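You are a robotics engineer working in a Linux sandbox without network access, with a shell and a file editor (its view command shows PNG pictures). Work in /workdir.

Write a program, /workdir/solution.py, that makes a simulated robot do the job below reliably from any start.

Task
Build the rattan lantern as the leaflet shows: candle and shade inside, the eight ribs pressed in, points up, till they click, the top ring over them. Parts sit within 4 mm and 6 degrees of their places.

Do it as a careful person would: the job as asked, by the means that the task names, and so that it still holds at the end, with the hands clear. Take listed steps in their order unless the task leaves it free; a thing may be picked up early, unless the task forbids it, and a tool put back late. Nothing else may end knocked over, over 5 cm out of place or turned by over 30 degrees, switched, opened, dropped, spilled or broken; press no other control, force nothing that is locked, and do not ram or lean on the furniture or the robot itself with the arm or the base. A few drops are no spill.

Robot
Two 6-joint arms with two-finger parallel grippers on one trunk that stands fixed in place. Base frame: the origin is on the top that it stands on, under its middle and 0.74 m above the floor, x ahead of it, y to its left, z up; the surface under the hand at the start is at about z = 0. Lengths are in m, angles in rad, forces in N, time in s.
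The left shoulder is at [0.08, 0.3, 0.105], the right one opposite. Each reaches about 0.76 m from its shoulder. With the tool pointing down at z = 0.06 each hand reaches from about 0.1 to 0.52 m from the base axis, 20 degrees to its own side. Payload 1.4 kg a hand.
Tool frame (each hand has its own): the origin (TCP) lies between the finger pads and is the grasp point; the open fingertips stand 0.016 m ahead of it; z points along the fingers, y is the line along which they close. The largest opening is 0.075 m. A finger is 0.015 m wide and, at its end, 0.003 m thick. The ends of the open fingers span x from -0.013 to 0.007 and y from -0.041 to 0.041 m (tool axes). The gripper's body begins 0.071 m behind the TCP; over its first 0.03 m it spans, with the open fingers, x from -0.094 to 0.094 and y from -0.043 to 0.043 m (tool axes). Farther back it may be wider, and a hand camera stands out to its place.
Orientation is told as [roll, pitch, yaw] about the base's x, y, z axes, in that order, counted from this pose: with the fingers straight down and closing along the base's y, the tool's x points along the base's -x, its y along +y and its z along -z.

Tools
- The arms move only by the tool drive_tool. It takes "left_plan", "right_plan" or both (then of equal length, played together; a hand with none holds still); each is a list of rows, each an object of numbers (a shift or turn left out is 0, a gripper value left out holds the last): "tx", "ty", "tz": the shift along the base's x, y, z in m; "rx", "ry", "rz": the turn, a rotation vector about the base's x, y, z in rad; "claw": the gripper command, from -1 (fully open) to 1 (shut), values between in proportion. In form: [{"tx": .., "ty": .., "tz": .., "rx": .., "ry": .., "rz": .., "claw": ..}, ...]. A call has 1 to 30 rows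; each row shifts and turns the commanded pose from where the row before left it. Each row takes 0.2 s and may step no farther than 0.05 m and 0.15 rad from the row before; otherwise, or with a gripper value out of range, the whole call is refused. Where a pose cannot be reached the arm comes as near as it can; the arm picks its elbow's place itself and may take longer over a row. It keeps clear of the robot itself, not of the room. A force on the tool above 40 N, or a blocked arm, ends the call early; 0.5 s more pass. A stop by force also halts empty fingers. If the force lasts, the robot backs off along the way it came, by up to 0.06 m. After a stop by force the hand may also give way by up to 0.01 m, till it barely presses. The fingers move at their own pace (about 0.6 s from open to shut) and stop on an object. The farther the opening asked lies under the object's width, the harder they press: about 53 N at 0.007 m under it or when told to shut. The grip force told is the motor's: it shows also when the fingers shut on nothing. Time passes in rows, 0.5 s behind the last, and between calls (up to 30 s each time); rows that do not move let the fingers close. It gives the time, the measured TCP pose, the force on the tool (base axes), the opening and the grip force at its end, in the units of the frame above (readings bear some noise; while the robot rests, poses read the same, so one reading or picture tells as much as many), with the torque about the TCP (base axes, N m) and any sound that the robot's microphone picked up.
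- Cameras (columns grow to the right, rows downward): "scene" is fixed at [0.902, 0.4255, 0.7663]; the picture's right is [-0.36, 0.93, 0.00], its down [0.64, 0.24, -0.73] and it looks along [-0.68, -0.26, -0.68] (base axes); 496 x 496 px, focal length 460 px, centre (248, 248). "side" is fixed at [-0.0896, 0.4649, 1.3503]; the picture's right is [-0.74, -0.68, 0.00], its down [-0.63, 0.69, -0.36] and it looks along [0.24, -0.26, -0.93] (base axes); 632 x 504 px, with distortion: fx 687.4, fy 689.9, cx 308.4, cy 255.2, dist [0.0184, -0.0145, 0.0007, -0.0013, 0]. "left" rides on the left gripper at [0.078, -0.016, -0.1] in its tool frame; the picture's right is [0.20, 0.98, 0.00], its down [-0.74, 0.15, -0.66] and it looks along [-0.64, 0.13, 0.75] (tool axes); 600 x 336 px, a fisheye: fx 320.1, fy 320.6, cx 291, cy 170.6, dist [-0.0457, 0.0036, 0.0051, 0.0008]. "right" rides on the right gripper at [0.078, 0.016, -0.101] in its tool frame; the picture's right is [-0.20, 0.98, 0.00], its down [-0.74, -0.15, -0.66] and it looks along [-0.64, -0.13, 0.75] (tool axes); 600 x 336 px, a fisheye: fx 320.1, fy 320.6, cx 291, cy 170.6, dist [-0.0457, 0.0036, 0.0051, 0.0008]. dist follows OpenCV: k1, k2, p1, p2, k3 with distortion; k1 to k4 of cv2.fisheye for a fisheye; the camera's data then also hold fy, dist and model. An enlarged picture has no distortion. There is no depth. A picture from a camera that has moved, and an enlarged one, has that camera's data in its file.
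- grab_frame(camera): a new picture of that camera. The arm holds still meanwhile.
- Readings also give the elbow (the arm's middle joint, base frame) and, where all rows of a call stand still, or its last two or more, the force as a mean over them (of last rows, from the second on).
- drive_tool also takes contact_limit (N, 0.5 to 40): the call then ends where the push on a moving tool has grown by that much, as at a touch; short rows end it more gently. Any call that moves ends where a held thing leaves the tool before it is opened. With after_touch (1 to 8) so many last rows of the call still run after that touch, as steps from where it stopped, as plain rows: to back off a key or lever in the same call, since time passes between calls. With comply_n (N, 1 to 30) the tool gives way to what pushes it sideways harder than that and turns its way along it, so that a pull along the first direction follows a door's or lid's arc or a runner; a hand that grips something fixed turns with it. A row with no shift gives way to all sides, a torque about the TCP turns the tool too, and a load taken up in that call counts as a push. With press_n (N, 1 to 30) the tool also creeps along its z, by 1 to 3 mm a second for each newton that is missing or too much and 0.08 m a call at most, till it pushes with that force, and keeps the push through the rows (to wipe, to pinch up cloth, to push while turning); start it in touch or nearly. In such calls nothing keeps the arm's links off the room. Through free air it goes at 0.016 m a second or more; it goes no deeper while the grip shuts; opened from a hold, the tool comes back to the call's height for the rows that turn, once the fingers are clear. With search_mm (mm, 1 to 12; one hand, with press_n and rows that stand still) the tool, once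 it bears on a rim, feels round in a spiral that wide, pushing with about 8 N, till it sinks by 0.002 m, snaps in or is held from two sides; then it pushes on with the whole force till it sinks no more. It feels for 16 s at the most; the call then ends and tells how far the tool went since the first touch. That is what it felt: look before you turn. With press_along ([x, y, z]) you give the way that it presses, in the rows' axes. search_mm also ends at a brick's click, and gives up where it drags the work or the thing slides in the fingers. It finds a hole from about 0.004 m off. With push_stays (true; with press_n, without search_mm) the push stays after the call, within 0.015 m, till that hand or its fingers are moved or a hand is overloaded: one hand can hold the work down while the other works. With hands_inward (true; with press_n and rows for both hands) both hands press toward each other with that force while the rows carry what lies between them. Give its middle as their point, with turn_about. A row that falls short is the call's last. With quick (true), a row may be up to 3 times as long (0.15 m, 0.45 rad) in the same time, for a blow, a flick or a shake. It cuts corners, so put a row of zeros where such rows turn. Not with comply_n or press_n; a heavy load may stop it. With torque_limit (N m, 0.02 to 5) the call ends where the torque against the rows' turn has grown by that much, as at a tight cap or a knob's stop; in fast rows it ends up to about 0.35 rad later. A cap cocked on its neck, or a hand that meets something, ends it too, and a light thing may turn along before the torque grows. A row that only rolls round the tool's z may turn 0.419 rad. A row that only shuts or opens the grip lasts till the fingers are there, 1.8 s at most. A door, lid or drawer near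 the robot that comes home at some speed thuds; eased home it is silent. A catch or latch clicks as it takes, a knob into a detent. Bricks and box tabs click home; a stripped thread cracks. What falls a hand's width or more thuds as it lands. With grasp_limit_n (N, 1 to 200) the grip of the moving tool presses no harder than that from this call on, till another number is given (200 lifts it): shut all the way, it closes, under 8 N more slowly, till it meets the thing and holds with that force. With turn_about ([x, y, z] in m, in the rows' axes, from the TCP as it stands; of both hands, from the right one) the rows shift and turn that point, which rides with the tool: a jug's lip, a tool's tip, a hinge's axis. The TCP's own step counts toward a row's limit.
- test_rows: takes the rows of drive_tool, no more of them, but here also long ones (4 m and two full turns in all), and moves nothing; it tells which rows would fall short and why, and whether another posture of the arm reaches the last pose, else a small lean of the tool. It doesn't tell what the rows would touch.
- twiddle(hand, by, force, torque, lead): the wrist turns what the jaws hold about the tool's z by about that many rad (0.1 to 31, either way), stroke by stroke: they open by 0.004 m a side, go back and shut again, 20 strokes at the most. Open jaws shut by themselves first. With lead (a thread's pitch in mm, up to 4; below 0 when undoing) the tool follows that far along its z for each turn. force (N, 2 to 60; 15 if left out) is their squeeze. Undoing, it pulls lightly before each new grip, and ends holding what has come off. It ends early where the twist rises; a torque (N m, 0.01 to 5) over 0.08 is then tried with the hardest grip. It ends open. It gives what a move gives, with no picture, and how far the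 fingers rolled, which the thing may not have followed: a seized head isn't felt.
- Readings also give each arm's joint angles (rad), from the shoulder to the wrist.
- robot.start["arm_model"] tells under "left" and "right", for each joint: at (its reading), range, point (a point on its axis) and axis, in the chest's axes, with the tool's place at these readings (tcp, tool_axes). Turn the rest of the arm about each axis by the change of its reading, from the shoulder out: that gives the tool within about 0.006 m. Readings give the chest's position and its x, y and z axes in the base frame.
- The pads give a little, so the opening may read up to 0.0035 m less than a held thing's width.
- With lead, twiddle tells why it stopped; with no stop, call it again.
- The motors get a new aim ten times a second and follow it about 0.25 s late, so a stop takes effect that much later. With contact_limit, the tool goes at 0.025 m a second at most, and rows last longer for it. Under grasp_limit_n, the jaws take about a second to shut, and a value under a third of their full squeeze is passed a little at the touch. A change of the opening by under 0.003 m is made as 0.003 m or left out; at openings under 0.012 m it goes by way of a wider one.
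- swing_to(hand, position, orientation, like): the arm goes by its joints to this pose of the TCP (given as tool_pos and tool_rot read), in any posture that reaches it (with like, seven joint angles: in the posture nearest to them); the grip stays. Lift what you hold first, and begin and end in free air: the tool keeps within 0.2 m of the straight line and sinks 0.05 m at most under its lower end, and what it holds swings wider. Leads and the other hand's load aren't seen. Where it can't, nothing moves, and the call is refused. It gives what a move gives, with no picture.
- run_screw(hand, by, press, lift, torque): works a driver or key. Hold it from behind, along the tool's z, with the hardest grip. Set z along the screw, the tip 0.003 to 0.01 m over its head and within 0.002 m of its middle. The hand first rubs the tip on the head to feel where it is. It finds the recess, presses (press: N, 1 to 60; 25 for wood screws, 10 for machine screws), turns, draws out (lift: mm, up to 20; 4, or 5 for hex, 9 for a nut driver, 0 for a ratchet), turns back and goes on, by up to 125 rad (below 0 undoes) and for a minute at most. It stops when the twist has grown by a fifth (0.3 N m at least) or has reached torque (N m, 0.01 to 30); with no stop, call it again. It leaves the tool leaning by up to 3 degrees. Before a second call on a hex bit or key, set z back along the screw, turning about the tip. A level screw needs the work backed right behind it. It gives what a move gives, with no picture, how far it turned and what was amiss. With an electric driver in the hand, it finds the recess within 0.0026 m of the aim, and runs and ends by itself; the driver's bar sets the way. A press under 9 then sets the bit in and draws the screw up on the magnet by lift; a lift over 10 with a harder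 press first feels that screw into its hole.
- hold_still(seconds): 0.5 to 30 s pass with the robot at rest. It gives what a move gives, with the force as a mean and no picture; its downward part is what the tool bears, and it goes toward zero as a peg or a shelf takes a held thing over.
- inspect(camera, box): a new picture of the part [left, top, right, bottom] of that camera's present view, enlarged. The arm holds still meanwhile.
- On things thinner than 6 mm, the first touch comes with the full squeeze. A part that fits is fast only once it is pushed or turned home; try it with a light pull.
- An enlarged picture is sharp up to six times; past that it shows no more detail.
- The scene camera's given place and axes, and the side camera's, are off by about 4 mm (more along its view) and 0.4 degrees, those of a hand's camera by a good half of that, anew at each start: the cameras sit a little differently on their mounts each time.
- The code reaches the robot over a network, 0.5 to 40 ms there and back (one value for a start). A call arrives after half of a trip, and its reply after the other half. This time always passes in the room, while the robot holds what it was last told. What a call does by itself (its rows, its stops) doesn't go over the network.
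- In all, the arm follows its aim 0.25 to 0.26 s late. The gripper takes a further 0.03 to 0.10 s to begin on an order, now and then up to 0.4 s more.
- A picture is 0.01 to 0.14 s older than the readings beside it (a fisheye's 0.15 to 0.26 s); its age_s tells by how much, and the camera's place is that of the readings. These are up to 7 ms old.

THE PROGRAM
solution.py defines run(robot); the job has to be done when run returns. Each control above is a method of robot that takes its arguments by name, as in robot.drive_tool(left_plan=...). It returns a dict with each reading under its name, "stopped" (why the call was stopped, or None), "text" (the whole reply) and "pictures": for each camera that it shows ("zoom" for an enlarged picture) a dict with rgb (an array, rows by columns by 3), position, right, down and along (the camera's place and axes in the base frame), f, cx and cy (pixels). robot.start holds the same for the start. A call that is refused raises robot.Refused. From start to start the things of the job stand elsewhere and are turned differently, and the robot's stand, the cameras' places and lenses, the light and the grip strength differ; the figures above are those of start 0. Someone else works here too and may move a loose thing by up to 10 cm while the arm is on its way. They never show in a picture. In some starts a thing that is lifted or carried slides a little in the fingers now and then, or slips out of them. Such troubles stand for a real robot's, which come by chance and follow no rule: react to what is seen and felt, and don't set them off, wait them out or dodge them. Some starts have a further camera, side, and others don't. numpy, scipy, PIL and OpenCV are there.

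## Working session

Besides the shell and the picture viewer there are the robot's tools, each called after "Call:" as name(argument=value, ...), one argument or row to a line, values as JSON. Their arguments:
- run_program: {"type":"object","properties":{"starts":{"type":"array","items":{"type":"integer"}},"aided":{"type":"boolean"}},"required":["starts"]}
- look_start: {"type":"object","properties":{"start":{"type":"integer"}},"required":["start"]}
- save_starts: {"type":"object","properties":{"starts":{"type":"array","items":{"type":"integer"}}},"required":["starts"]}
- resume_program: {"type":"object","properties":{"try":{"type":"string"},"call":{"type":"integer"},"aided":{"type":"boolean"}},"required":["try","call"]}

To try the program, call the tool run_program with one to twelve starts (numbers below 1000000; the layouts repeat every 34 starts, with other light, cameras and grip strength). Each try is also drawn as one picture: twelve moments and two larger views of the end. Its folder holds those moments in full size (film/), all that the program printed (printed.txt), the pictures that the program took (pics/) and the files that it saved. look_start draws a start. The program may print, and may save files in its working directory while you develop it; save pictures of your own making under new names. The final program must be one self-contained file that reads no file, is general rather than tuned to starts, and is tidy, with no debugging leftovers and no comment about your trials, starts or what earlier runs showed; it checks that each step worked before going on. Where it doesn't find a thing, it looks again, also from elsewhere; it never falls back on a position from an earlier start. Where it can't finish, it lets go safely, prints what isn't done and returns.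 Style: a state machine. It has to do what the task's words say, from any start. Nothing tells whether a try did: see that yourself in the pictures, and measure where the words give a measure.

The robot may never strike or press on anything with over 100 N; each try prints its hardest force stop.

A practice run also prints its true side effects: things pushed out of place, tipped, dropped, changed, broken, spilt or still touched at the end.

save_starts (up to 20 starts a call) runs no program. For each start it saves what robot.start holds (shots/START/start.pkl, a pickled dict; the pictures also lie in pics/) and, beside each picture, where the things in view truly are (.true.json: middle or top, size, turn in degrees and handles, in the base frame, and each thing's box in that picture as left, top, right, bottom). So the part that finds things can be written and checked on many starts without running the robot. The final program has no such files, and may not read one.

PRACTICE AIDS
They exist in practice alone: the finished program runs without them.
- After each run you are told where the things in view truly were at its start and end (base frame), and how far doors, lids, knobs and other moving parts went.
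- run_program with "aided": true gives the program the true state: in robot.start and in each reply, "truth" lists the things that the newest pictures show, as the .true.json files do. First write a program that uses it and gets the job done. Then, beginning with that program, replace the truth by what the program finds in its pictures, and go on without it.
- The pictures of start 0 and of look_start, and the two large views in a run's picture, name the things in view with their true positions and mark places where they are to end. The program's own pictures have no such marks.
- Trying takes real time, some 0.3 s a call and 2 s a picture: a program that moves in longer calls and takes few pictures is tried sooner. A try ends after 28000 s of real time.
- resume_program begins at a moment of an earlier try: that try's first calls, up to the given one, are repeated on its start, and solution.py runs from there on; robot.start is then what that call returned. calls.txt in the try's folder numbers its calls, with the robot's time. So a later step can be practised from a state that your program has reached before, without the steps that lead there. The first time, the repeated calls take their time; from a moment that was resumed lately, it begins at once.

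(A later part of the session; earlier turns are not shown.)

Call:
run_program(
  starts=[10210,10213,10216,10217,10220,10222,10223,10224,10225,10227,10232,10242],
)

```text
start 10210: the program ran to its end; ended at 763 s after 760 calls; force stops 0; side effects: none; picture: runs/064_start10210/film.png
truly, at the start (base frame, m): battery candle middle [0.364, 0.501, 0.047], turned 145.0 degrees; woven shade middle [0.215, 0.464, 0.062], turned -81.0 degrees; top ring middle [0.393, 0.373, 0.017], turned 86.0 degrees; cane rib middle [0.285, -0.04, 0.084], turned -90.0 degrees; cane rib middle [0.285, -0.095, 0.084], turned -90.0 degrees; cane rib middle [0.285, -0.15, 0.084], turned -90.0 degrees; cane rib middle [0.285, -0.205, 0.084], turned -90.0 degrees; cane rib middle [0.37, -0.04, 0.084], turned -90.0 degrees; cane rib middle [0.37, -0.095, 0.084], turned -90.0 degrees; cane rib middle [0.37, -0.15, 0.084], turned -90.0 degrees; cane rib middle [0.37, -0.205, 0.084], turned -90.0 degrees; lantern base middle [0.32, 0.15, 0.024], turned -90.0 degrees; leaflet middle [0.605, 0.198, 0.133], turned -89.0 degrees; lantern work board middle [0.34, 0.15, 0.018], turned -90.0 degrees; teal work t-shirt middle [0.466, 0.698, 0.046], its own corners (two of the hem, then the upper outer ends) [[0.509, 0.797, 0.002], [0.49, 0.765, 0.002], [0.426, 0.795, 0.031], [0.44, 0.794, 0.004]], the middle of its top edge [0.445, 0.64, 0.079], 12% lying open
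truly, at the end (base frame, m): battery candle middle [0.323, 0.15, 0.069], turned 75.0 degrees; woven shade middle [0.323, 0.15, 0.084], turned -178.0 degrees; top ring middle [0.323, 0.15, 0.144], turned 46.0 degrees; cane rib middle [0.379, 0.151, 0.092], turned -31.0 degrees; cane rib middle [0.363, 0.11, 0.092], turned -72.0 degrees; cane rib middle [0.323, 0.093, 0.092], turned -91.0 degrees; cane rib middle [0.282, 0.109, 0.092], turned -50.0 degrees; cane rib middle [0.265, 0.149, 0.092], turned -39.0 degrees; cane rib middle [0.281, 0.19, 0.092], turned -22.0 degrees; cane rib middle [0.321, 0.207, 0.092], turned -17.0 degrees; cane rib middle [0.362, 0.191, 0.092], turned -57.0 degrees; lantern base middle [0.322, 0.15, 0.024], turned -89.0 degrees; lantern work board middle [0.34, 0.15, 0.018], turned -90.0 degrees; teal work t-shirt middle [0.466, 0.698, 0.046], its own corners (two of the hem, then the upper outer ends) [[0.509, 0.797, 0.002], [0.49, 0.765, 0.002], [0.426, 0.795, 0.031], [0.44, 0.794, 0.004]], the middle of its top edge [0.445, 0.64, 0.079], 12% lying open
The lantern is built, and all its ribs were heard to click.

start 10213: the program ran to its end; ended at 878 s after 862 calls; force stops 0; side effects: none; picture: runs/064_start10213/film.png
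truly, at the start (base frame, m): battery candle middle [0.266, 0.292, 0.047], turned 61.0 degrees; woven shade middle [0.253, 0.538, 0.062], turned 14.0 degrees; top ring middle [0.395, 0.345, 0.017], turned -90.0 degrees; cane rib middle [0.285, -0.04, 0.084], turned -90.0 degrees; cane rib middle [0.285, -0.095, 0.084], turned -90.0 degrees; cane rib middle [0.285, -0.15, 0.084], turned -90.0 degrees; cane rib middle [0.285, -0.205, 0.084], turned -90.0 degrees; cane rib middle [0.37, -0.04, 0.084], turned -90.0 degrees; cane rib middle [0.37, -0.095, 0.084], turned -90.0 degrees; cane rib middle [0.37, -0.15, 0.084], turned -90.0 degrees; cane rib middle [0.37, -0.205, 0.084], turned -90.0 degrees; lantern base middle [0.32, 0.15, 0.024], turned -90.0 degrees; lantern work board middle [0.34, 0.15, 0.018], turned -90.0 degrees; leaflet middle [0.614, 0.178, 0.133], turned -91.0 degrees; teal work t-shirt middle [0.466, 0.698, 0.046], its own corners (two of the hem, then the upper outer ends) [[0.509, 0.797, 0.002], [0.49, 0.765, 0.002], [0.426, 0.795, 0.031], [0.44, 0.794, 0.004]], the middle of its top edge [0.445, 0.64, 0.079], 12% lying open
truly, at the end (base frame, m): battery candle middle [0.321, 0.149, 0.069], turned 12.0 degrees; woven shade middle [0.319, 0.149, 0.084], turned -69.0 degrees; top ring middle [0.321, 0.148, 0.144], turned -134.0 degrees; cane rib middle [0.377, 0.149, 0.092], turned -33.0 degrees; cane rib middle [0.36, 0.109, 0.092], turned -72.0 degrees; cane rib middle [0.32, 0.092, 0.092], turned -89.0 degrees; cane rib middle [0.28, 0.108, 0.092], turned -40.0 degrees; cane rib middle [0.263, 0.148, 0.092], turned -39.0 degrees; cane rib middle [0.279, 0.189, 0.092], turned -22.0 degrees; cane rib middle [0.319, 0.206, 0.092], turned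 -19.0 degrees; cane rib middle [0.36, 0.189, 0.092], turned -48.0 degrees; lantern base middle [0.32, 0.149, 0.024], turned -89.0 degrees; lantern work board middle [0.34, 0.15, 0.018], turned -90.0 degrees; teal work t-shirt middle [0.466, 0.698, 0.046], its own corners (two of the hem, then the upper outer ends) [[0.509, 0.797, 0.002], [0.49, 0.765, 0.002], [0.426, 0.795, 0.031], [0.44, 0.794, 0.004]], the middle of its top edge [0.445, 0.64, 0.079], 12% lying open
The lantern is built, and all its ribs were heard to click.

start 10216: the program ran to its end; ended at 788 s after 783 calls; force stops 0; side effects: none; picture: runs/064_start10216/film.png
truly, at the start (base frame, m): battery candle middle [0.199, 0.408, 0.047], turned -151.0 degrees; woven shade middle [0.309, 0.513, 0.062], turned 165.0 degrees; top ring middle [0.349, 0.341, 0.017], turned 4.0 degrees; cane rib middle [0.285, -0.04, 0.084], turned -90.0 degrees; cane rib middle [0.285, -0.095, 0.084], turned -90.0 degrees; cane rib middle [0.285, -0.15, 0.084], turned -90.0 degrees; cane rib middle [0.285, -0.205, 0.084], turned -90.0 degrees; cane rib middle [0.37, -0.04, 0.084], turned -90.0 degrees; cane rib middle [0.37, -0.095, 0.084], turned -90.0 degrees; cane rib middle [0.37, -0.15, 0.084], turned -90.0 degrees; cane rib middle [0.37, -0.205, 0.084], turned -90.0 degrees; lantern base middle [0.32, 0.15, 0.024], turned -90.0 degrees; lantern work board middle [0.34, 0.15, 0.018], turned -90.0 degrees; leaflet middle [0.599, 0.147, 0.133], turned -89.0 degrees; teal work t-shirt middle [0.466, 0.698, 0.046], its own corners (two of the hem, then the upper outer ends) [[0.509, 0.797, 0.002], [0.49, 0.765, 0.002], [0.426, 0.795, 0.031], [0.44, 0.794, 0.004]], the middle of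 its top edge [0.445, 0.64, 0.079], 12% lying open
truly, at the end (base frame, m): battery candle middle [0.323, 0.15, 0.069], turned 109.0 degrees; woven shade middle [0.323, 0.151, 0.084], turned 101.0 degrees; top ring middle [0.322, 0.15, 0.144], turned 1.0 degrees; cane rib middle [0.378, 0.15, 0.092], turned -33.0 degrees; cane rib middle [0.362, 0.11, 0.092], turned -72.0 degrees; cane rib middle [0.322, 0.093, 0.092], turned -110.0 degrees; cane rib middle [0.282, 0.109, 0.092], turned -40.0 degrees; cane rib middle [0.264, 0.149, 0.092], turned -37.0 degrees; cane rib middle [0.281, 0.19, 0.092], turned -20.0 degrees; cane rib middle [0.361, 0.191, 0.092], turned -59.0 degrees; cane rib middle [0.321, 0.207, 0.092], turned -18.0 degrees; lantern base middle [0.321, 0.15, 0.024], turned -89.0 degrees; lantern work board middle [0.34, 0.15, 0.018], turned -90.0 degrees; teal work t-shirt middle [0.466, 0.698, 0.046], its own corners (two of the hem, then the upper outer ends) [[0.509, 0.797, 0.002], [0.49, 0.765, 0.002], [0.426, 0.795, 0.031], [0.44, 0.794, 0.004]], the middle of its top edge [0.445, 0.64, 0.079], 12% lying open
carry: the left arm stopped in row 6 (left hand): the held thing left the tool; the commanded pose is now the measured one
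The lantern is built, and all its ribs were heard to click.

start 10217: the program ran to its end; ended at 830 s after 780 calls; force stops 0; side effects: none; picture: runs/064_start10217/film.png
truly, at the start (base frame, m): battery candle middle [0.196, 0.197, 0.047], turned -23.0 degrees; woven shade middle [0.267, 0.508, 0.062], turned -45.0 degrees; top ring middle [0.402, 0.314, 0.017], turned 92.0 degrees; cane rib middle [0.285, -0.04, 0.084], turned -90.0 degrees; cane rib middle [0.285, -0.095, 0.084], turned -90.0 degrees; cane rib middle [0.285, -0.15, 0.084], turned -90.0 degrees; cane rib middle [0.285, -0.205, 0.084], turned -90.0 degrees; cane rib middle [0.37, -0.04, 0.084], turned -90.0 degrees; cane rib middle [0.37, -0.095, 0.084], turned -90.0 degrees; cane rib middle [0.37, -0.15, 0.084], turned -90.0 degrees; cane rib middle [0.37, -0.205, 0.084], turned -90.0 degrees; lantern base middle [0.32, 0.15, 0.024], turned -90.0 degrees; lantern work board middle [0.34, 0.15, 0.018], turned -90.0 degrees; leaflet middle [0.607, 0.096, 0.133], turned -93.0 degrees; teal work t-shirt middle [0.466, 0.698, 0.046], its own corners (two of the hem, then the upper outer ends) [[0.509, 0.797, 0.002], [0.49, 0.765, 0.002], [0.426, 0.795, 0.031], [0.44, 0.794, 0.004]], the middle of its top edge [0.445, 0.64, 0.079], 12% lying open
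truly, at the end (base frame, m): battery candle middle [0.322, 0.149, 0.069], turned -33.0 degrees; woven shade middle [0.322, 0.149, 0.084], turned -100.0 degrees; top ring middle [0.322, 0.149, 0.144], turned 46.0 degrees; cane rib middle [0.377, 0.15, 0.092], turned -32.0 degrees; cane rib middle [0.361, 0.109, 0.092], turned -72.0 degrees; cane rib middle [0.321, 0.092, 0.092], turned -81.0 degrees; cane rib middle [0.281, 0.108, 0.092], turned -41.0 degrees; cane rib middle [0.263, 0.149, 0.092], turned -37.0 degrees; cane rib middle [0.32, 0.206, 0.092], turned -17.0 degrees; cane rib middle [0.28, 0.189, 0.092], turned -7.0 degrees; cane rib middle [0.36, 0.19, 0.092], turned -50.0 degrees; lantern base middle [0.32, 0.149, 0.024], turned -89.0 degrees; lantern work board middle [0.34, 0.15, 0.018], turned -90.0 degrees; teal work t-shirt middle [0.466, 0.698, 0.046], its own corners (two of the hem, then the upper outer ends) [[0.509, 0.797, 0.002], [0.49, 0.765, 0.002], [0.426, 0.795, 0.031], [0.44, 0.794, 0.004]], the middle of its top edge [0.445, 0.64, 0.079], 12% lying open
grasp: the ring is not where it was seen
The lantern is built, and all its ribs were heard to click.

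start 10220: the program ran to its end; ended at 991 s after 868 calls; force stops 0; side effects: none; picture: runs/064_start10220/film.png
truly, at the start (base frame, m): battery candle middle [0.216, 0.38, 0.047], turned 0.0 degrees; woven shade middle [0.262, 0.509, 0.062], turned 27.0 degrees; top ring middle [0.395, 0.345, 0.017], turned -90.0 degrees; cane rib middle [0.285, -0.04, 0.084], turned -90.0 degrees; cane rib middle [0.285, -0.095, 0.084], turned -90.0 degrees; cane rib middle [0.285, -0.15, 0.084], turned -90.0 degrees; cane rib middle [0.285, -0.205, 0.084], turned -90.0 degrees; cane rib middle [0.37, -0.04, 0.084], turned -90.0 degrees; cane rib middle [0.37, -0.095, 0.084], turned -90.0 degrees; cane rib middle [0.37, -0.15, 0.084], turned -90.0 degrees; cane rib middle [0.37, -0.205, 0.084], turned -90.0 degrees; lantern base middle [0.32, 0.15, 0.024], turned -90.0 degrees; leaflet middle [0.616, 0.245, 0.133], turned -90.0 degrees; lantern work board middle [0.34, 0.15, 0.018], turned -90.0 degrees; teal work t-shirt middle [0.466, 0.698, 0.046], its own corners (two of the hem, then the upper outer ends) [[0.509, 0.797, 0.002], [0.49, 0.765, 0.002], [0.426, 0.795, 0.031], [0.44, 0.794, 0.004]], the middle of its top edge [0.445, 0.64, 0.079], 12% lying open
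truly, at the end (base frame, m): battery candle middle [0.323, 0.15, 0.069], turned -91.0 degrees; woven shade middle [0.323, 0.151, 0.084], turned -55.0 degrees; top ring middle [0.322, 0.15, 0.144], turned -136.0 degrees; cane rib middle [0.379, 0.15, 0.092], turned -31.0 degrees; cane rib middle [0.362, 0.109, 0.092], turned -71.0 degrees; cane rib middle [0.281, 0.11, 0.092], turned -76.0 degrees; cane rib middle [0.321, 0.093, 0.092], turned -79.0 degrees; cane rib middle [0.265, 0.151, 0.092], turned -38.0 degrees; cane rib middle [0.322, 0.207, 0.092], turned -31.0 degrees; cane rib middle [0.282, 0.191, 0.092], turned -21.0 degrees; cane rib middle [0.362, 0.19, 0.092], turned -59.0 degrees; lantern base middle [0.322, 0.15, 0.024], turned -91.0 degrees; lantern work board middle [0.34, 0.15, 0.018], turned -90.0 degrees; teal work t-shirt middle [0.466, 0.698, 0.046], its own corners (two of the hem, then the upper outer ends) [[0.509, 0.797, 0.002], [0.49, 0.765, 0.002], [0.426, 0.795, 0.031], [0.44, 0.794, 0.004]], the middle of its top edge [0.445, 0.64, 0.079], 12% lying open; leaflet middle [0.616, 0.245, 0.133], turned -90.0 degrees
carry: the left arm stopped in row 9 (left hand): the held thing left the tool; the commanded pose is now the measured one
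The rib is laid down, to be taken anew.
approach: the rib is not where it was seen
The lantern is built, and all its ribs were heard to click.

start 10222: the program ran to its end; ended at 885 s after 862 calls; force stops 0; side effects: none; picture: runs/064_start10222/film.png
truly, at the start (base frame, m): battery candle middle [0.204, 0.377, 0.047], turned -117.0 degrees; woven shade middle [0.31, 0.485, 0.062], turned -90.0 degrees; top ring middle [0.395, 0.345, 0.017], turned -90.0 degrees; cane rib middle [0.285, -0.04, 0.084], turned -90.0 degrees; cane rib middle [0.285, -0.095, 0.084], turned -90.0 degrees; cane rib middle [0.285, -0.15, 0.084], turned -90.0 degrees; cane rib middle [0.285, -0.205, 0.084], turned -90.0 degrees; cane rib middle [0.37, -0.04, 0.084], turned -90.0 degrees; cane rib middle [0.37, -0.095, 0.084], turned -90.0 degrees; cane rib middle [0.37, -0.15, 0.084], turned -90.0 degrees; cane rib middle [0.37, -0.205, 0.084], turned -90.0 degrees; lantern base middle [0.32, 0.15, 0.024], turned -90.0 degrees; lantern work board middle [0.34, 0.15, 0.018], turned -90.0 degrees; leaflet middle [0.627, 0.153, 0.133], turned -92.0 degrees; teal work t-shirt middle [0.466, 0.698, 0.046], its own corners (two of the hem, then the upper outer ends) [[0.509, 0.797, 0.002], [0.49, 0.765, 0.002], [0.426, 0.795, 0.031], [0.44, 0.794, 0.004]], the middle of its top edge [0.445, 0.64, 0.079], 12% lying open
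truly, at the end (base frame, m): battery candle middle [0.322, 0.15, 0.069], turned 144.0 degrees; woven shade middle [0.322, 0.152, 0.084], turned -152.0 degrees; top ring middle [0.321, 0.151, 0.144], turned -135.0 degrees; cane rib middle [0.378, 0.151, 0.092], turned -32.0 degrees; cane rib middle [0.362, 0.11, 0.092], turned -73.0 degrees; cane rib middle [0.264, 0.15, 0.092], turned -31.0 degrees; cane rib middle [0.322, 0.093, 0.092], turned -67.0 degrees; cane rib middle [0.281, 0.19, 0.092], turned -22.0 degrees; cane rib middle [0.321, 0.207, 0.092], turned -31.0 degrees; cane rib middle [0.361, 0.191, 0.092], turned -55.0 degrees; cane rib middle [0.281, 0.11, 0.092], turned -58.0 degrees; lantern base middle [0.321, 0.15, 0.024], turned -90.0 degrees; lantern work board middle [0.34, 0.15, 0.018], turned -90.0 degrees; teal work t-shirt middle [0.466, 0.698, 0.046], its own corners (two of the hem, then the upper outer ends) [[0.509, 0.797, 0.002], [0.49, 0.765, 0.002], [0.426, 0.795, 0.031], [0.44, 0.794, 0.004]], the middle of its top edge [0.445, 0.64, 0.079], 12% lying open
The lantern is built, and all its ribs were heard to click.

start 10223: the program ran to its end; ended at 766 s after 780 calls; force stops 0; side effects: none; picture: runs/064_start10223/film.png
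truly, at the start (base frame, m): battery candle middle [0.241, 0.353, 0.047], turned 81.0 degrees; woven shade middle [0.306, 0.514, 0.062], turned -141.0 degrees; top ring middle [0.395, 0.345, 0.017], turned -90.0 degrees; cane rib middle [0.285, -0.04, 0.084], turned -90.0 degrees; cane rib middle [0.285, -0.095, 0.084], turned -90.0 degrees; cane rib middle [0.285, -0.15, 0.084], turned -90.0 degrees; cane rib middle [0.285, -0.205, 0.084], turned -90.0 degrees; cane rib middle [0.37, -0.04, 0.084], turned -90.0 degrees; cane rib middle [0.37, -0.095, 0.084], turned -90.0 degrees; cane rib middle [0.37, -0.15, 0.084], turned -90.0 degrees; cane rib middle [0.37, -0.205, 0.084], turned -90.0 degrees; lantern base middle [0.32, 0.15, 0.024], turned -90.0 degrees; lantern work board middle [0.34, 0.15, 0.018], turned -90.0 degrees; leaflet middle [0.616, 0.114, 0.133], turned -88.0 degrees; teal work t-shirt middle [0.466, 0.698, 0.046], its own corners (two of the hem, then the upper outer ends) [[0.509, 0.797, 0.002], [0.49, 0.765, 0.002], [0.426, 0.795, 0.031], [0.44, 0.794, 0.004]], the middle of its top edge [0.445, 0.64, 0.079], 12% lying open
truly, at the end (base frame, m): battery candle middle [0.322, 0.151, 0.069], turned 11.0 degrees; woven shade middle [0.322, 0.152, 0.084], turned 160.0 degrees; top ring middle [0.321, 0.152, 0.144], turned -135.0 degrees; cane rib middle [0.378, 0.151, 0.092], turned -30.0 degrees; cane rib middle [0.361, 0.111, 0.092], turned -71.0 degrees; cane rib middle [0.321, 0.094, 0.092], turned -91.0 degrees; cane rib middle [0.281, 0.11, 0.092], turned -49.0 degrees; cane rib middle [0.264, 0.151, 0.092], turned -38.0 degrees; cane rib middle [0.361, 0.191, 0.092], turned -73.0 degrees; cane rib middle [0.321, 0.208, 0.092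], turned -13.0 degrees; cane rib middle [0.28, 0.191, 0.092], turned -17.0 degrees; lantern base middle [0.321, 0.151, 0.024], turned -90.0 degrees; lantern work board middle [0.34, 0.15, 0.018], turned -90.0 degrees; teal work t-shirt middle [0.466, 0.698, 0.046], its own corners (two of the hem, then the upper outer ends) [[0.509, 0.797, 0.002], [0.49, 0.765, 0.002], [0.426, 0.795, 0.031], [0.44, 0.794, 0.004]], the middle of its top edge [0.445, 0.64, 0.079], 12% lying open
The lantern is built, and all its ribs were heard to click.

start 10224: the program ran to its end; ended at 728 s after 724 calls; force stops 0; side effects: none; picture: runs/064_start10224/film.png
truly, at the start (base frame, m): battery candle middle [0.242, 0.373, 0.047], turned -61.0 degrees; woven shade middle [0.303, 0.509, 0.062], turned 8.0 degrees; top ring middle [0.395, 0.345, 0.017], turned -90.0 degrees; cane rib middle [0.285, -0.04, 0.084], turned -90.0 degrees; cane rib middle [0.285, -0.095, 0.084], turned -90.0 degrees; cane rib middle [0.285, -0.15, 0.084], turned -90.0 degrees; cane rib middle [0.285, -0.205, 0.084], turned -90.0 degrees; cane rib middle [0.37, -0.04, 0.084], turned -90.0 degrees; cane rib middle [0.37, -0.095, 0.084], turned -90.0 degrees; cane rib middle [0.37, -0.15, 0.084], turned -90.0 degrees; cane rib middle [0.37, -0.205, 0.084], turned -90.0 degrees; lantern base middle [0.32, 0.15, 0.024], turned -90.0 degrees; leaflet middle [0.611, 0.203, 0.133], turned -87.0 degrees; lantern work board middle [0.34, 0.15, 0.018], turned -90.0 degrees; teal work t-shirt middle [0.466, 0.698, 0.046], its own corners (two of the hem, then the upper outer ends) [[0.509, 0.797, 0.002], [0.49, 0.765, 0.002], [0.426, 0.795, 0.031], [0.44, 0.794, 0.004]], the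 middle of its top edge [0.445, 0.64, 0.079], 12% lying open
truly, at the end (base frame, m): battery candle middle [0.322, 0.15, 0.069], turned -139.0 degrees; woven shade middle [0.323, 0.15, 0.084], turned -56.0 degrees; top ring middle [0.322, 0.15, 0.144], turned -134.0 degrees; cane rib middle [0.378, 0.151, 0.092], turned -30.0 degrees; cane rib middle [0.362, 0.11, 0.092], turned -70.0 degrees; cane rib middle [0.322, 0.093, 0.092], turned -100.0 degrees; cane rib middle [0.282, 0.109, 0.092], turned -40.0 degrees; cane rib middle [0.264, 0.149, 0.092], turned -37.0 degrees; cane rib middle [0.28, 0.189, 0.092], turned -21.0 degrees; cane rib middle [0.32, 0.207, 0.092], turned -20.0 degrees; cane rib middle [0.361, 0.191, 0.092], turned -58.0 degrees; lantern base middle [0.321, 0.15, 0.024], turned -89.0 degrees; lantern work board middle [0.34, 0.15, 0.018], turned -90.0 degrees; teal work t-shirt middle [0.466, 0.698, 0.046], its own corners (two of the hem, then the upper outer ends) [[0.509, 0.797, 0.002], [0.49, 0.765, 0.002], [0.426, 0.795, 0.031], [0.44, 0.794, 0.004]], the middle of its top edge [0.445, 0.64, 0.079], 12% lying open
The lantern is built, and all its ribs were heard to click.

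start 10225: the program ran to its end; ended at 746 s after 708 calls; force stops 0; side effects: none; picture: runs/064_start10225/film.png
truly, at the start (base frame, m): battery candle middle [0.262, 0.354, 0.047], turned -105.0 degrees; woven shade middle [0.267, 0.548, 0.062], turned -75.0 degrees; top ring middle [0.394, 0.316, 0.017], turned -96.0 degrees; cane rib middle [0.285, -0.04, 0.084], turned -90.0 degrees; cane rib middle [0.285, -0.095, 0.084], turned -90.0 degrees; cane rib middle [0.285, -0.15, 0.084], turned -90.0 degrees; cane rib middle [0.285, -0.205, 0.084], turned -90.0 degrees; cane rib middle [0.37, -0.04, 0.084], turned -90.0 degrees; cane rib middle [0.37, -0.095, 0.084], turned -90.0 degrees; cane rib middle [0.37, -0.15, 0.084], turned -90.0 degrees; cane rib middle [0.37, -0.205, 0.084], turned -90.0 degrees; lantern base middle [0.32, 0.15, 0.024], turned -90.0 degrees; lantern work board middle [0.34, 0.15, 0.018], turned -90.0 degrees; leaflet middle [0.614, 0.092, 0.133], turned -85.0 degrees; teal work t-shirt middle [0.466, 0.698, 0.046], its own corners (two of the hem, then the upper outer ends) [[0.509, 0.797, 0.002], [0.49, 0.765, 0.002], [0.426, 0.795, 0.031], [0.44, 0.794, 0.004]], the middle of its top edge [0.445, 0.64, 0.079], 12% lying open
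truly, at the end (base frame, m): battery candle middle [0.322, 0.15, 0.069], turned -175.0 degrees; woven shade middle [0.323, 0.15, 0.084], turned -162.0 degrees; top ring middle [0.321, 0.151, 0.144], turned -135.0 degrees; cane rib middle [0.378, 0.15, 0.092], turned -31.0 degrees; cane rib middle [0.264, 0.15, 0.092], turned -31.0 degrees; cane rib middle [0.321, 0.093, 0.092], turned -101.0 degrees; cane rib middle [0.281, 0.11, 0.092], turned -51.0 degrees; cane rib middle [0.362, 0.11, 0.092], turned -79.0 degrees; cane rib middle [0.281, 0.19, 0.092], turned -22.0 degrees; cane rib middle [0.362, 0.19, 0.092], turned -58.0 degrees; cane rib middle [0.321, 0.207, 0.092], turned -10.0 degrees; lantern base middle [0.321, 0.15, 0.024], turned -90.0 degrees; lantern work board middle [0.34, 0.15, 0.018], turned -90.0 degrees; teal work t-shirt middle [0.466, 0.698, 0.046], its own corners (two of the hem, then the upper outer ends) [[0.509, 0.797, 0.002], [0.49, 0.765, 0.002], [0.426, 0.795, 0.031], [0.44, 0.794, 0.004]], the middle of its top edge [0.445, 0.64, 0.079], 12% lying open
The lantern is built, and all its ribs were heard to click.

start 10227: the program ran to its end; ended at 958 s after 887 calls; force stops 0; side effects: none; picture: runs/064_start10227/film.png
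truly, at the start (base frame, m): battery candle middle [0.213, 0.37, 0.047], turned 29.0 degrees; woven shade middle [0.255, 0.494, 0.062], turned 60.0 degrees; top ring middle [0.395, 0.345, 0.017], turned -90.0 degrees; cane rib middle [0.285, -0.04, 0.084], turned -90.0 degrees; cane rib middle [0.285, -0.095, 0.084], turned -90.0 degrees; cane rib middle [0.285, -0.15, 0.084], turned -90.0 degrees; cane rib middle [0.285, -0.205, 0.084], turned -90.0 degrees; cane rib middle [0.37, -0.04, 0.084], turned -90.0 degrees; cane rib middle [0.37, -0.095, 0.084], turned -90.0 degrees; cane rib middle [0.37, -0.15, 0.084], turned -90.0 degrees; cane rib middle [0.37, -0.205, 0.084], turned -90.0 degrees; lantern base middle [0.32, 0.15, 0.024], turned -90.0 degrees; lantern work board middle [0.34, 0.15, 0.018], turned -90.0 degrees; leaflet middle [0.618, 0.19, 0.133], turned -88.0 degrees; teal work t-shirt middle [0.466, 0.698, 0.046], its own corners (two of the hem, then the upper outer ends) [[0.509, 0.797, 0.002], [0.49, 0.765, 0.002], [0.426, 0.795, 0.031], [0.44, 0.794, 0.004]], the middle of its top edge [0.445, 0.64, 0.079], 12% lying open
truly, at the end (base frame, m): battery candle middle [0.322, 0.151, 0.069], turned -58.0 degrees; woven shade middle [0.321, 0.151, 0.084], turned -8.0 degrees; top ring middle [0.321, 0.151, 0.144], turned -134.0 degrees; cane rib middle [0.377, 0.152, 0.092], turned -32.0 degrees; cane rib middle [0.361, 0.111, 0.092], turned -71.0 degrees; cane rib middle [0.321, 0.094, 0.092], turned -100.0 degrees; cane rib middle [0.263, 0.15, 0.092], turned -28.0 degrees; cane rib middle [0.281, 0.11, 0.092], turned -99.0 degrees; cane rib middle [0.32, 0.208, 0.092], turned -19.0 degrees; cane rib middle [0.36, 0.192, 0.092], turned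 -50.0 degrees; cane rib middle [0.28, 0.191, 0.092], turned -4.0 degrees; lantern base middle [0.32, 0.151, 0.024], turned -89.0 degrees; lantern work board middle [0.34, 0.15, 0.018], turned -90.0 degrees; teal work t-shirt middle [0.466, 0.698, 0.046], its own corners (two of the hem, then the upper outer ends) [[0.509, 0.797, 0.002], [0.49, 0.765, 0.002], [0.426, 0.795, 0.031], [0.44, 0.794, 0.004]], the middle of its top edge [0.445, 0.64, 0.079], 12% lying open
carry: the right arm stopped in row 11 (right hand): the held thing left the tool; the commanded pose is now the measured one
The rib is laid down, to be taken anew.
The lantern is built, and all its ribs were heard to click.

start 10232: the program ran to its end; ended at 817 s after 783 calls; force stops 0; side effects: none; picture: runs/064_start10232/film.png
truly, at the start (base frame, m): battery candle middle [0.321, 0.485, 0.047], turned 110.0 degrees; woven shade middle [0.21, 0.483, 0.062], turned 75.0 degrees; top ring middle [0.404, 0.337, 0.017], turned 2.0 degrees; cane rib middle [0.285, -0.04, 0.084], turned -90.0 degrees; cane rib middle [0.285, -0.095, 0.084], turned -90.0 degrees; cane rib middle [0.285, -0.15, 0.084], turned -90.0 degrees; cane rib middle [0.285, -0.205, 0.084], turned -90.0 degrees; cane rib middle [0.37, -0.04, 0.084], turned -90.0 degrees; cane rib middle [0.37, -0.095, 0.084], turned -90.0 degrees; cane rib middle [0.37, -0.15, 0.084], turned -90.0 degrees; cane rib middle [0.37, -0.205, 0.084], turned -90.0 degrees; lantern base middle [0.32, 0.15, 0.024], turned -90.0 degrees; lantern work board middle [0.34, 0.15, 0.018], turned -90.0 degrees; leaflet middle [0.625, 0.105, 0.133], turned -91.0 degrees; teal work t-shirt middle [0.466, 0.698, 0.046], its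 own corners (two of the hem, then the upper outer ends) [[0.509, 0.797, 0.002], [0.49, 0.765, 0.002], [0.426, 0.795, 0.031], [0.44, 0.794, 0.004]], the middle of its top edge [0.445, 0.64, 0.079], 12% lying open
truly, at the end (base frame, m): battery candle middle [0.321, 0.149, 0.069], turned 41.0 degrees; woven shade middle [0.32, 0.149, 0.084], turned -15.0 degrees; top ring middle [0.321, 0.149, 0.144], turned -44.0 degrees; cane rib middle [0.377, 0.15, 0.092], turned -30.0 degrees; cane rib middle [0.361, 0.109, 0.092], turned -72.0 degrees; cane rib middle [0.263, 0.148, 0.092], turned -29.0 degrees; cane rib middle [0.322, 0.092, 0.092], turned -63.0 degrees; cane rib middle [0.319, 0.206, 0.092], turned -17.0 degrees; cane rib middle [0.36, 0.19, 0.092], turned -58.0 degrees; cane rib middle [0.279, 0.188, 0.092], turned -23.0 degrees; cane rib middle [0.281, 0.108, 0.092], turned -152.0 degrees; lantern base middle [0.32, 0.149, 0.024], turned -89.0 degrees; lantern work board middle [0.34, 0.15, 0.018], turned -90.0 degrees; teal work t-shirt middle [0.466, 0.698, 0.046], its own corners (two of the hem, then the upper outer ends) [[0.509, 0.797, 0.002], [0.49, 0.765, 0.002], [0.426, 0.795, 0.031], [0.44, 0.794, 0.004]], the middle of its top edge [0.445, 0.64, 0.079], 12% lying open
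carry: the right arm stopped in row 6 (right hand): the held thing left the tool; the commanded pose is now the measured one
The lantern is built, and all its ribs were heard to click.

start 10242: the program ran to its end; ended at 1046 s after 946 calls; force stops 0; side effects: none; picture: runs/064_start10242/film.png
truly, at the start (base frame, m): battery candle middle [0.133, 0.441, 0.022], turned 89.0 degrees; woven shade middle [0.31, 0.485, 0.062], turned -90.0 degrees; top ring middle [0.368, 0.326, 0.017], turned 171.0 degrees; cane rib middle [0.285, -0.04, 0.084], turned -90.0 degrees; cane rib middle [0.285, -0.095, 0.084], turned -90.0 degrees; cane rib middle [0.285, -0.15, 0.084], turned -90.0 degrees; cane rib middle [0.285, -0.205, 0.084], turned -90.0 degrees; cane rib middle [0.37, -0.04, 0.084], turned -90.0 degrees; cane rib middle [0.37, -0.095, 0.084], turned -90.0 degrees; cane rib middle [0.37, -0.15, 0.084], turned -90.0 degrees; cane rib middle [0.37, -0.205, 0.084], turned -90.0 degrees; lantern base middle [0.32, 0.15, 0.024], turned -90.0 degrees; lantern work board middle [0.34, 0.15, 0.018], turned -90.0 degrees; leaflet middle [0.613, 0.094, 0.133], turned -92.0 degrees; teal work t-shirt middle [0.466, 0.698, 0.046], its own corners (two of the hem, then the upper outer ends) [[0.509, 0.797, 0.002], [0.49, 0.765, 0.002], [0.426, 0.795, 0.031], [0.44, 0.794, 0.004]], the middle of its top edge [0.445, 0.64, 0.079], 12% lying open
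truly, at the end (base frame, m): battery candle middle [0.322, 0.151, 0.069], turned 8.0 degrees; woven shade middle [0.321, 0.152, 0.084], turned -162.0 degrees; top ring middle [0.321, 0.151, 0.144], turned 135.0 degrees; cane rib middle [0.378, 0.15, 0.092], turned -31.0 degrees; cane rib middle [0.361, 0.11, 0.092], turned -72.0 degrees; cane rib middle [0.321, 0.093, 0.092], turned -101.0 degrees; cane rib middle [0.281, 0.11, 0.092], turned -40.0 degrees; cane rib middle [0.264, 0.151, 0.092], turned -38.0 degrees; cane rib middle [0.281, 0.191, 0.092], turned -20.0 degrees; cane rib middle [0.361, 0.191, 0.092], turned -53.0 degrees; cane rib middle [0.321, 0.207, 0.092], turned -19.0 degrees; lantern base middle [0.321, 0.15, 0.024], turned -90.0 degrees; lantern work board middle [0.34, 0.15, 0.018], turned -90.0 degrees; teal work t-shirt middle [0.466, 0.698, 0.046], its own corners (two of the hem, then the upper outer ends) [[0.509, 0.797, 0.002], [0.49, 0.765, 0.002], [0.426, 0.795, 0.031], [0.44, 0.794, 0.004]], the middle of its top edge [0.445, 0.64, 0.079], 12% lying open
The candle is laid down, to be taken anew.
The lantern is built, and all its ribs were heard to click.
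```

```bash
cd /workdir; cmp solution.py /tmp/solution_062.py && echo same; grep -n "open(\|pickle\|truth\|import " solution.py; ls runs/064_start10232 runs/064_start10232/film; grep -l "left the tool" runs/06[234]_*/printed.txt | wc -l; grep -l "not where it was seen" runs/06[234]_*/printed.txt | wc -l; grep -c "all its ribs" runs/06[234]_*/printed.txt | grep -c ":1"
python - <<'E'
import glob,cv2,numpy as np
ims=[]
for d in sorted(glob.glob('/workdir/runs/064_*')):
    f=sorted(glob.glob(d+'/film/*.png')+glob.glob(d+'/film/*.jpg'))
    im=cv2.imread(d+'/film.png')[600:1000,120:520]
    last=[x for x in f if 'end' not in x]
    im=cv2.imread(last[-1]) if last else im
    im=cv2.resize(im,(400,400),interpolation=cv2.INTER_AREA)
    cv2.putText(im,d.split('start')[1],(5,20),0,0.7,(0,255,255),2); ims.append(im)
cv2.imwrite('/tmp/ends064.png',np.vstack([np.hstack(ims[i:i+4]) for i in (0,4,8)]))
E
```

```text
same
8:from contextlib import suppress
9:from copy import copy
10:from dataclasses import dataclass
11:from functools import cached_property
12:from itertools import product, takewhile
13:from typing import Callable
15:import cv2
16:import numpy as np
17:from scipy.sparse.csgraph import dijkstra
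2476:    def reopen(self):
runs/064_start10232:
calls.txt
film
film.png
pics
printed.txt
solution.py

runs/064_start10232/film:
00_0s.png
01_26s.png
02_64s.png
03_96s.png
04_127s.png
05_197s.png
06_259s.png
07_349s.png
08_435s.png
09_541s.png
10_739s.png
11_817s.png
9
4
36
```

View /tmp/ends064.png

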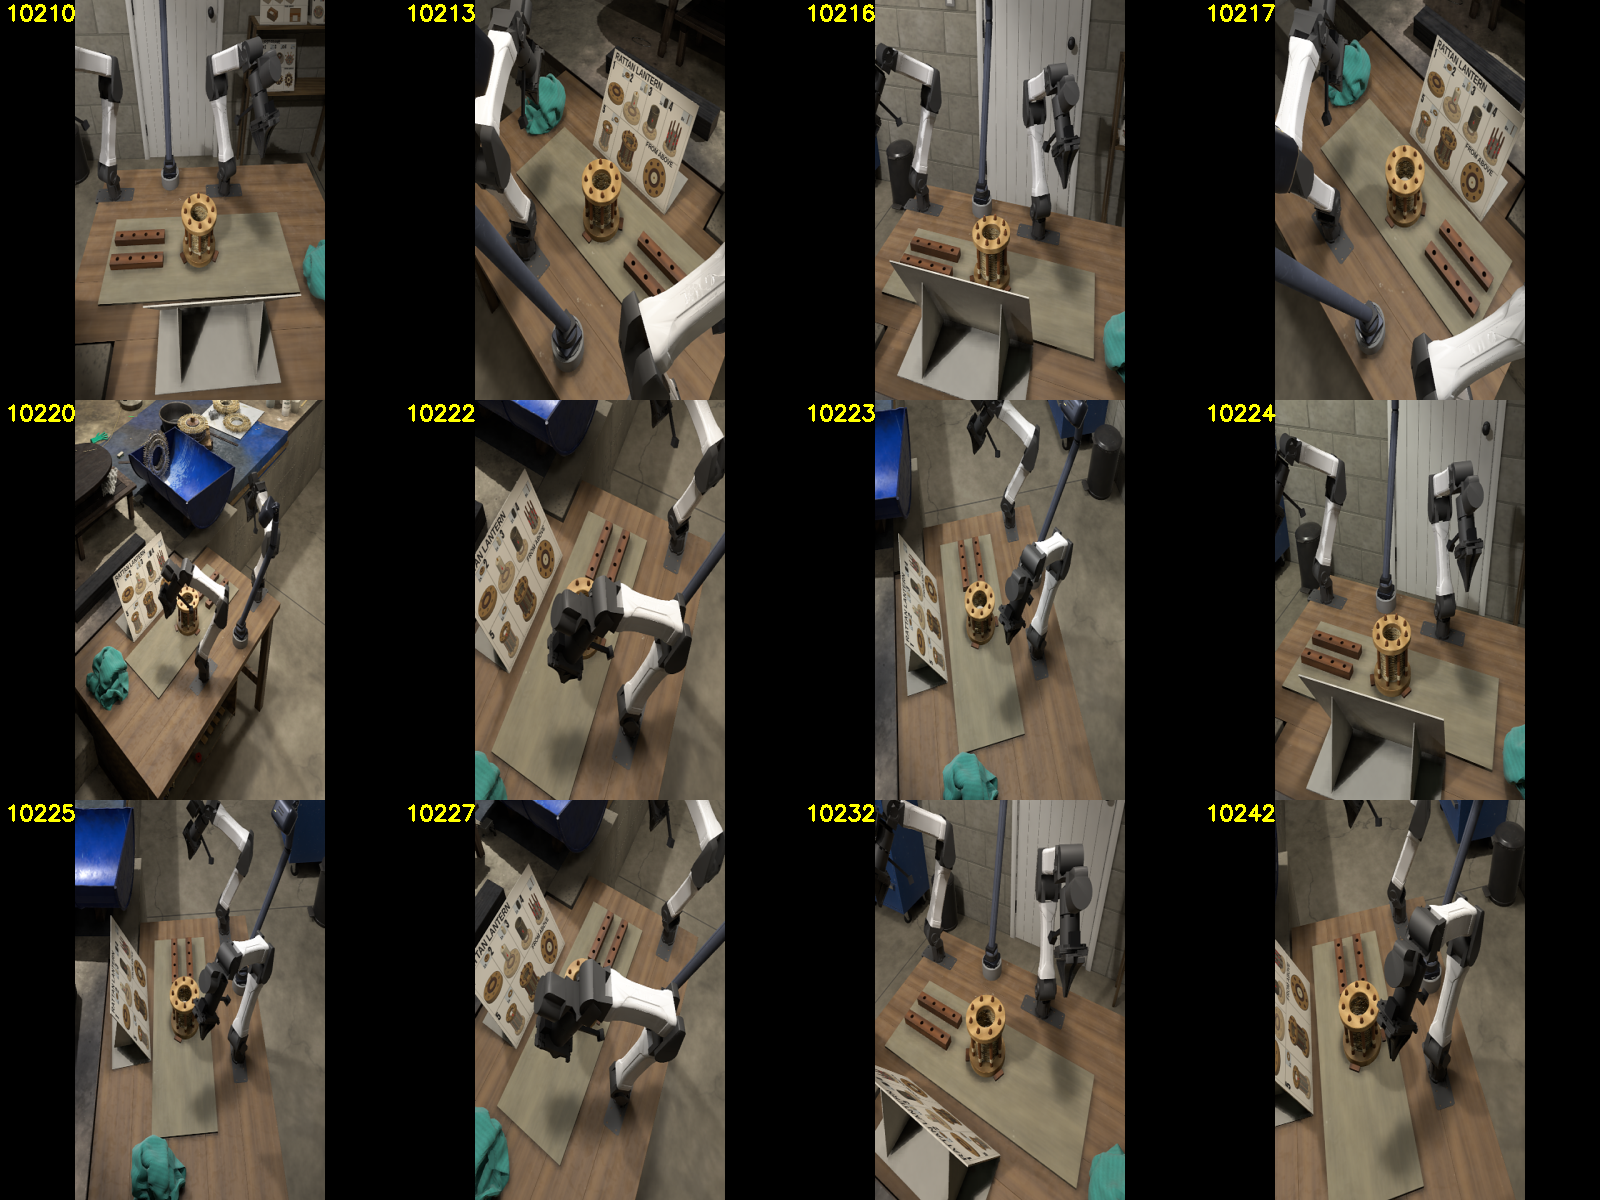

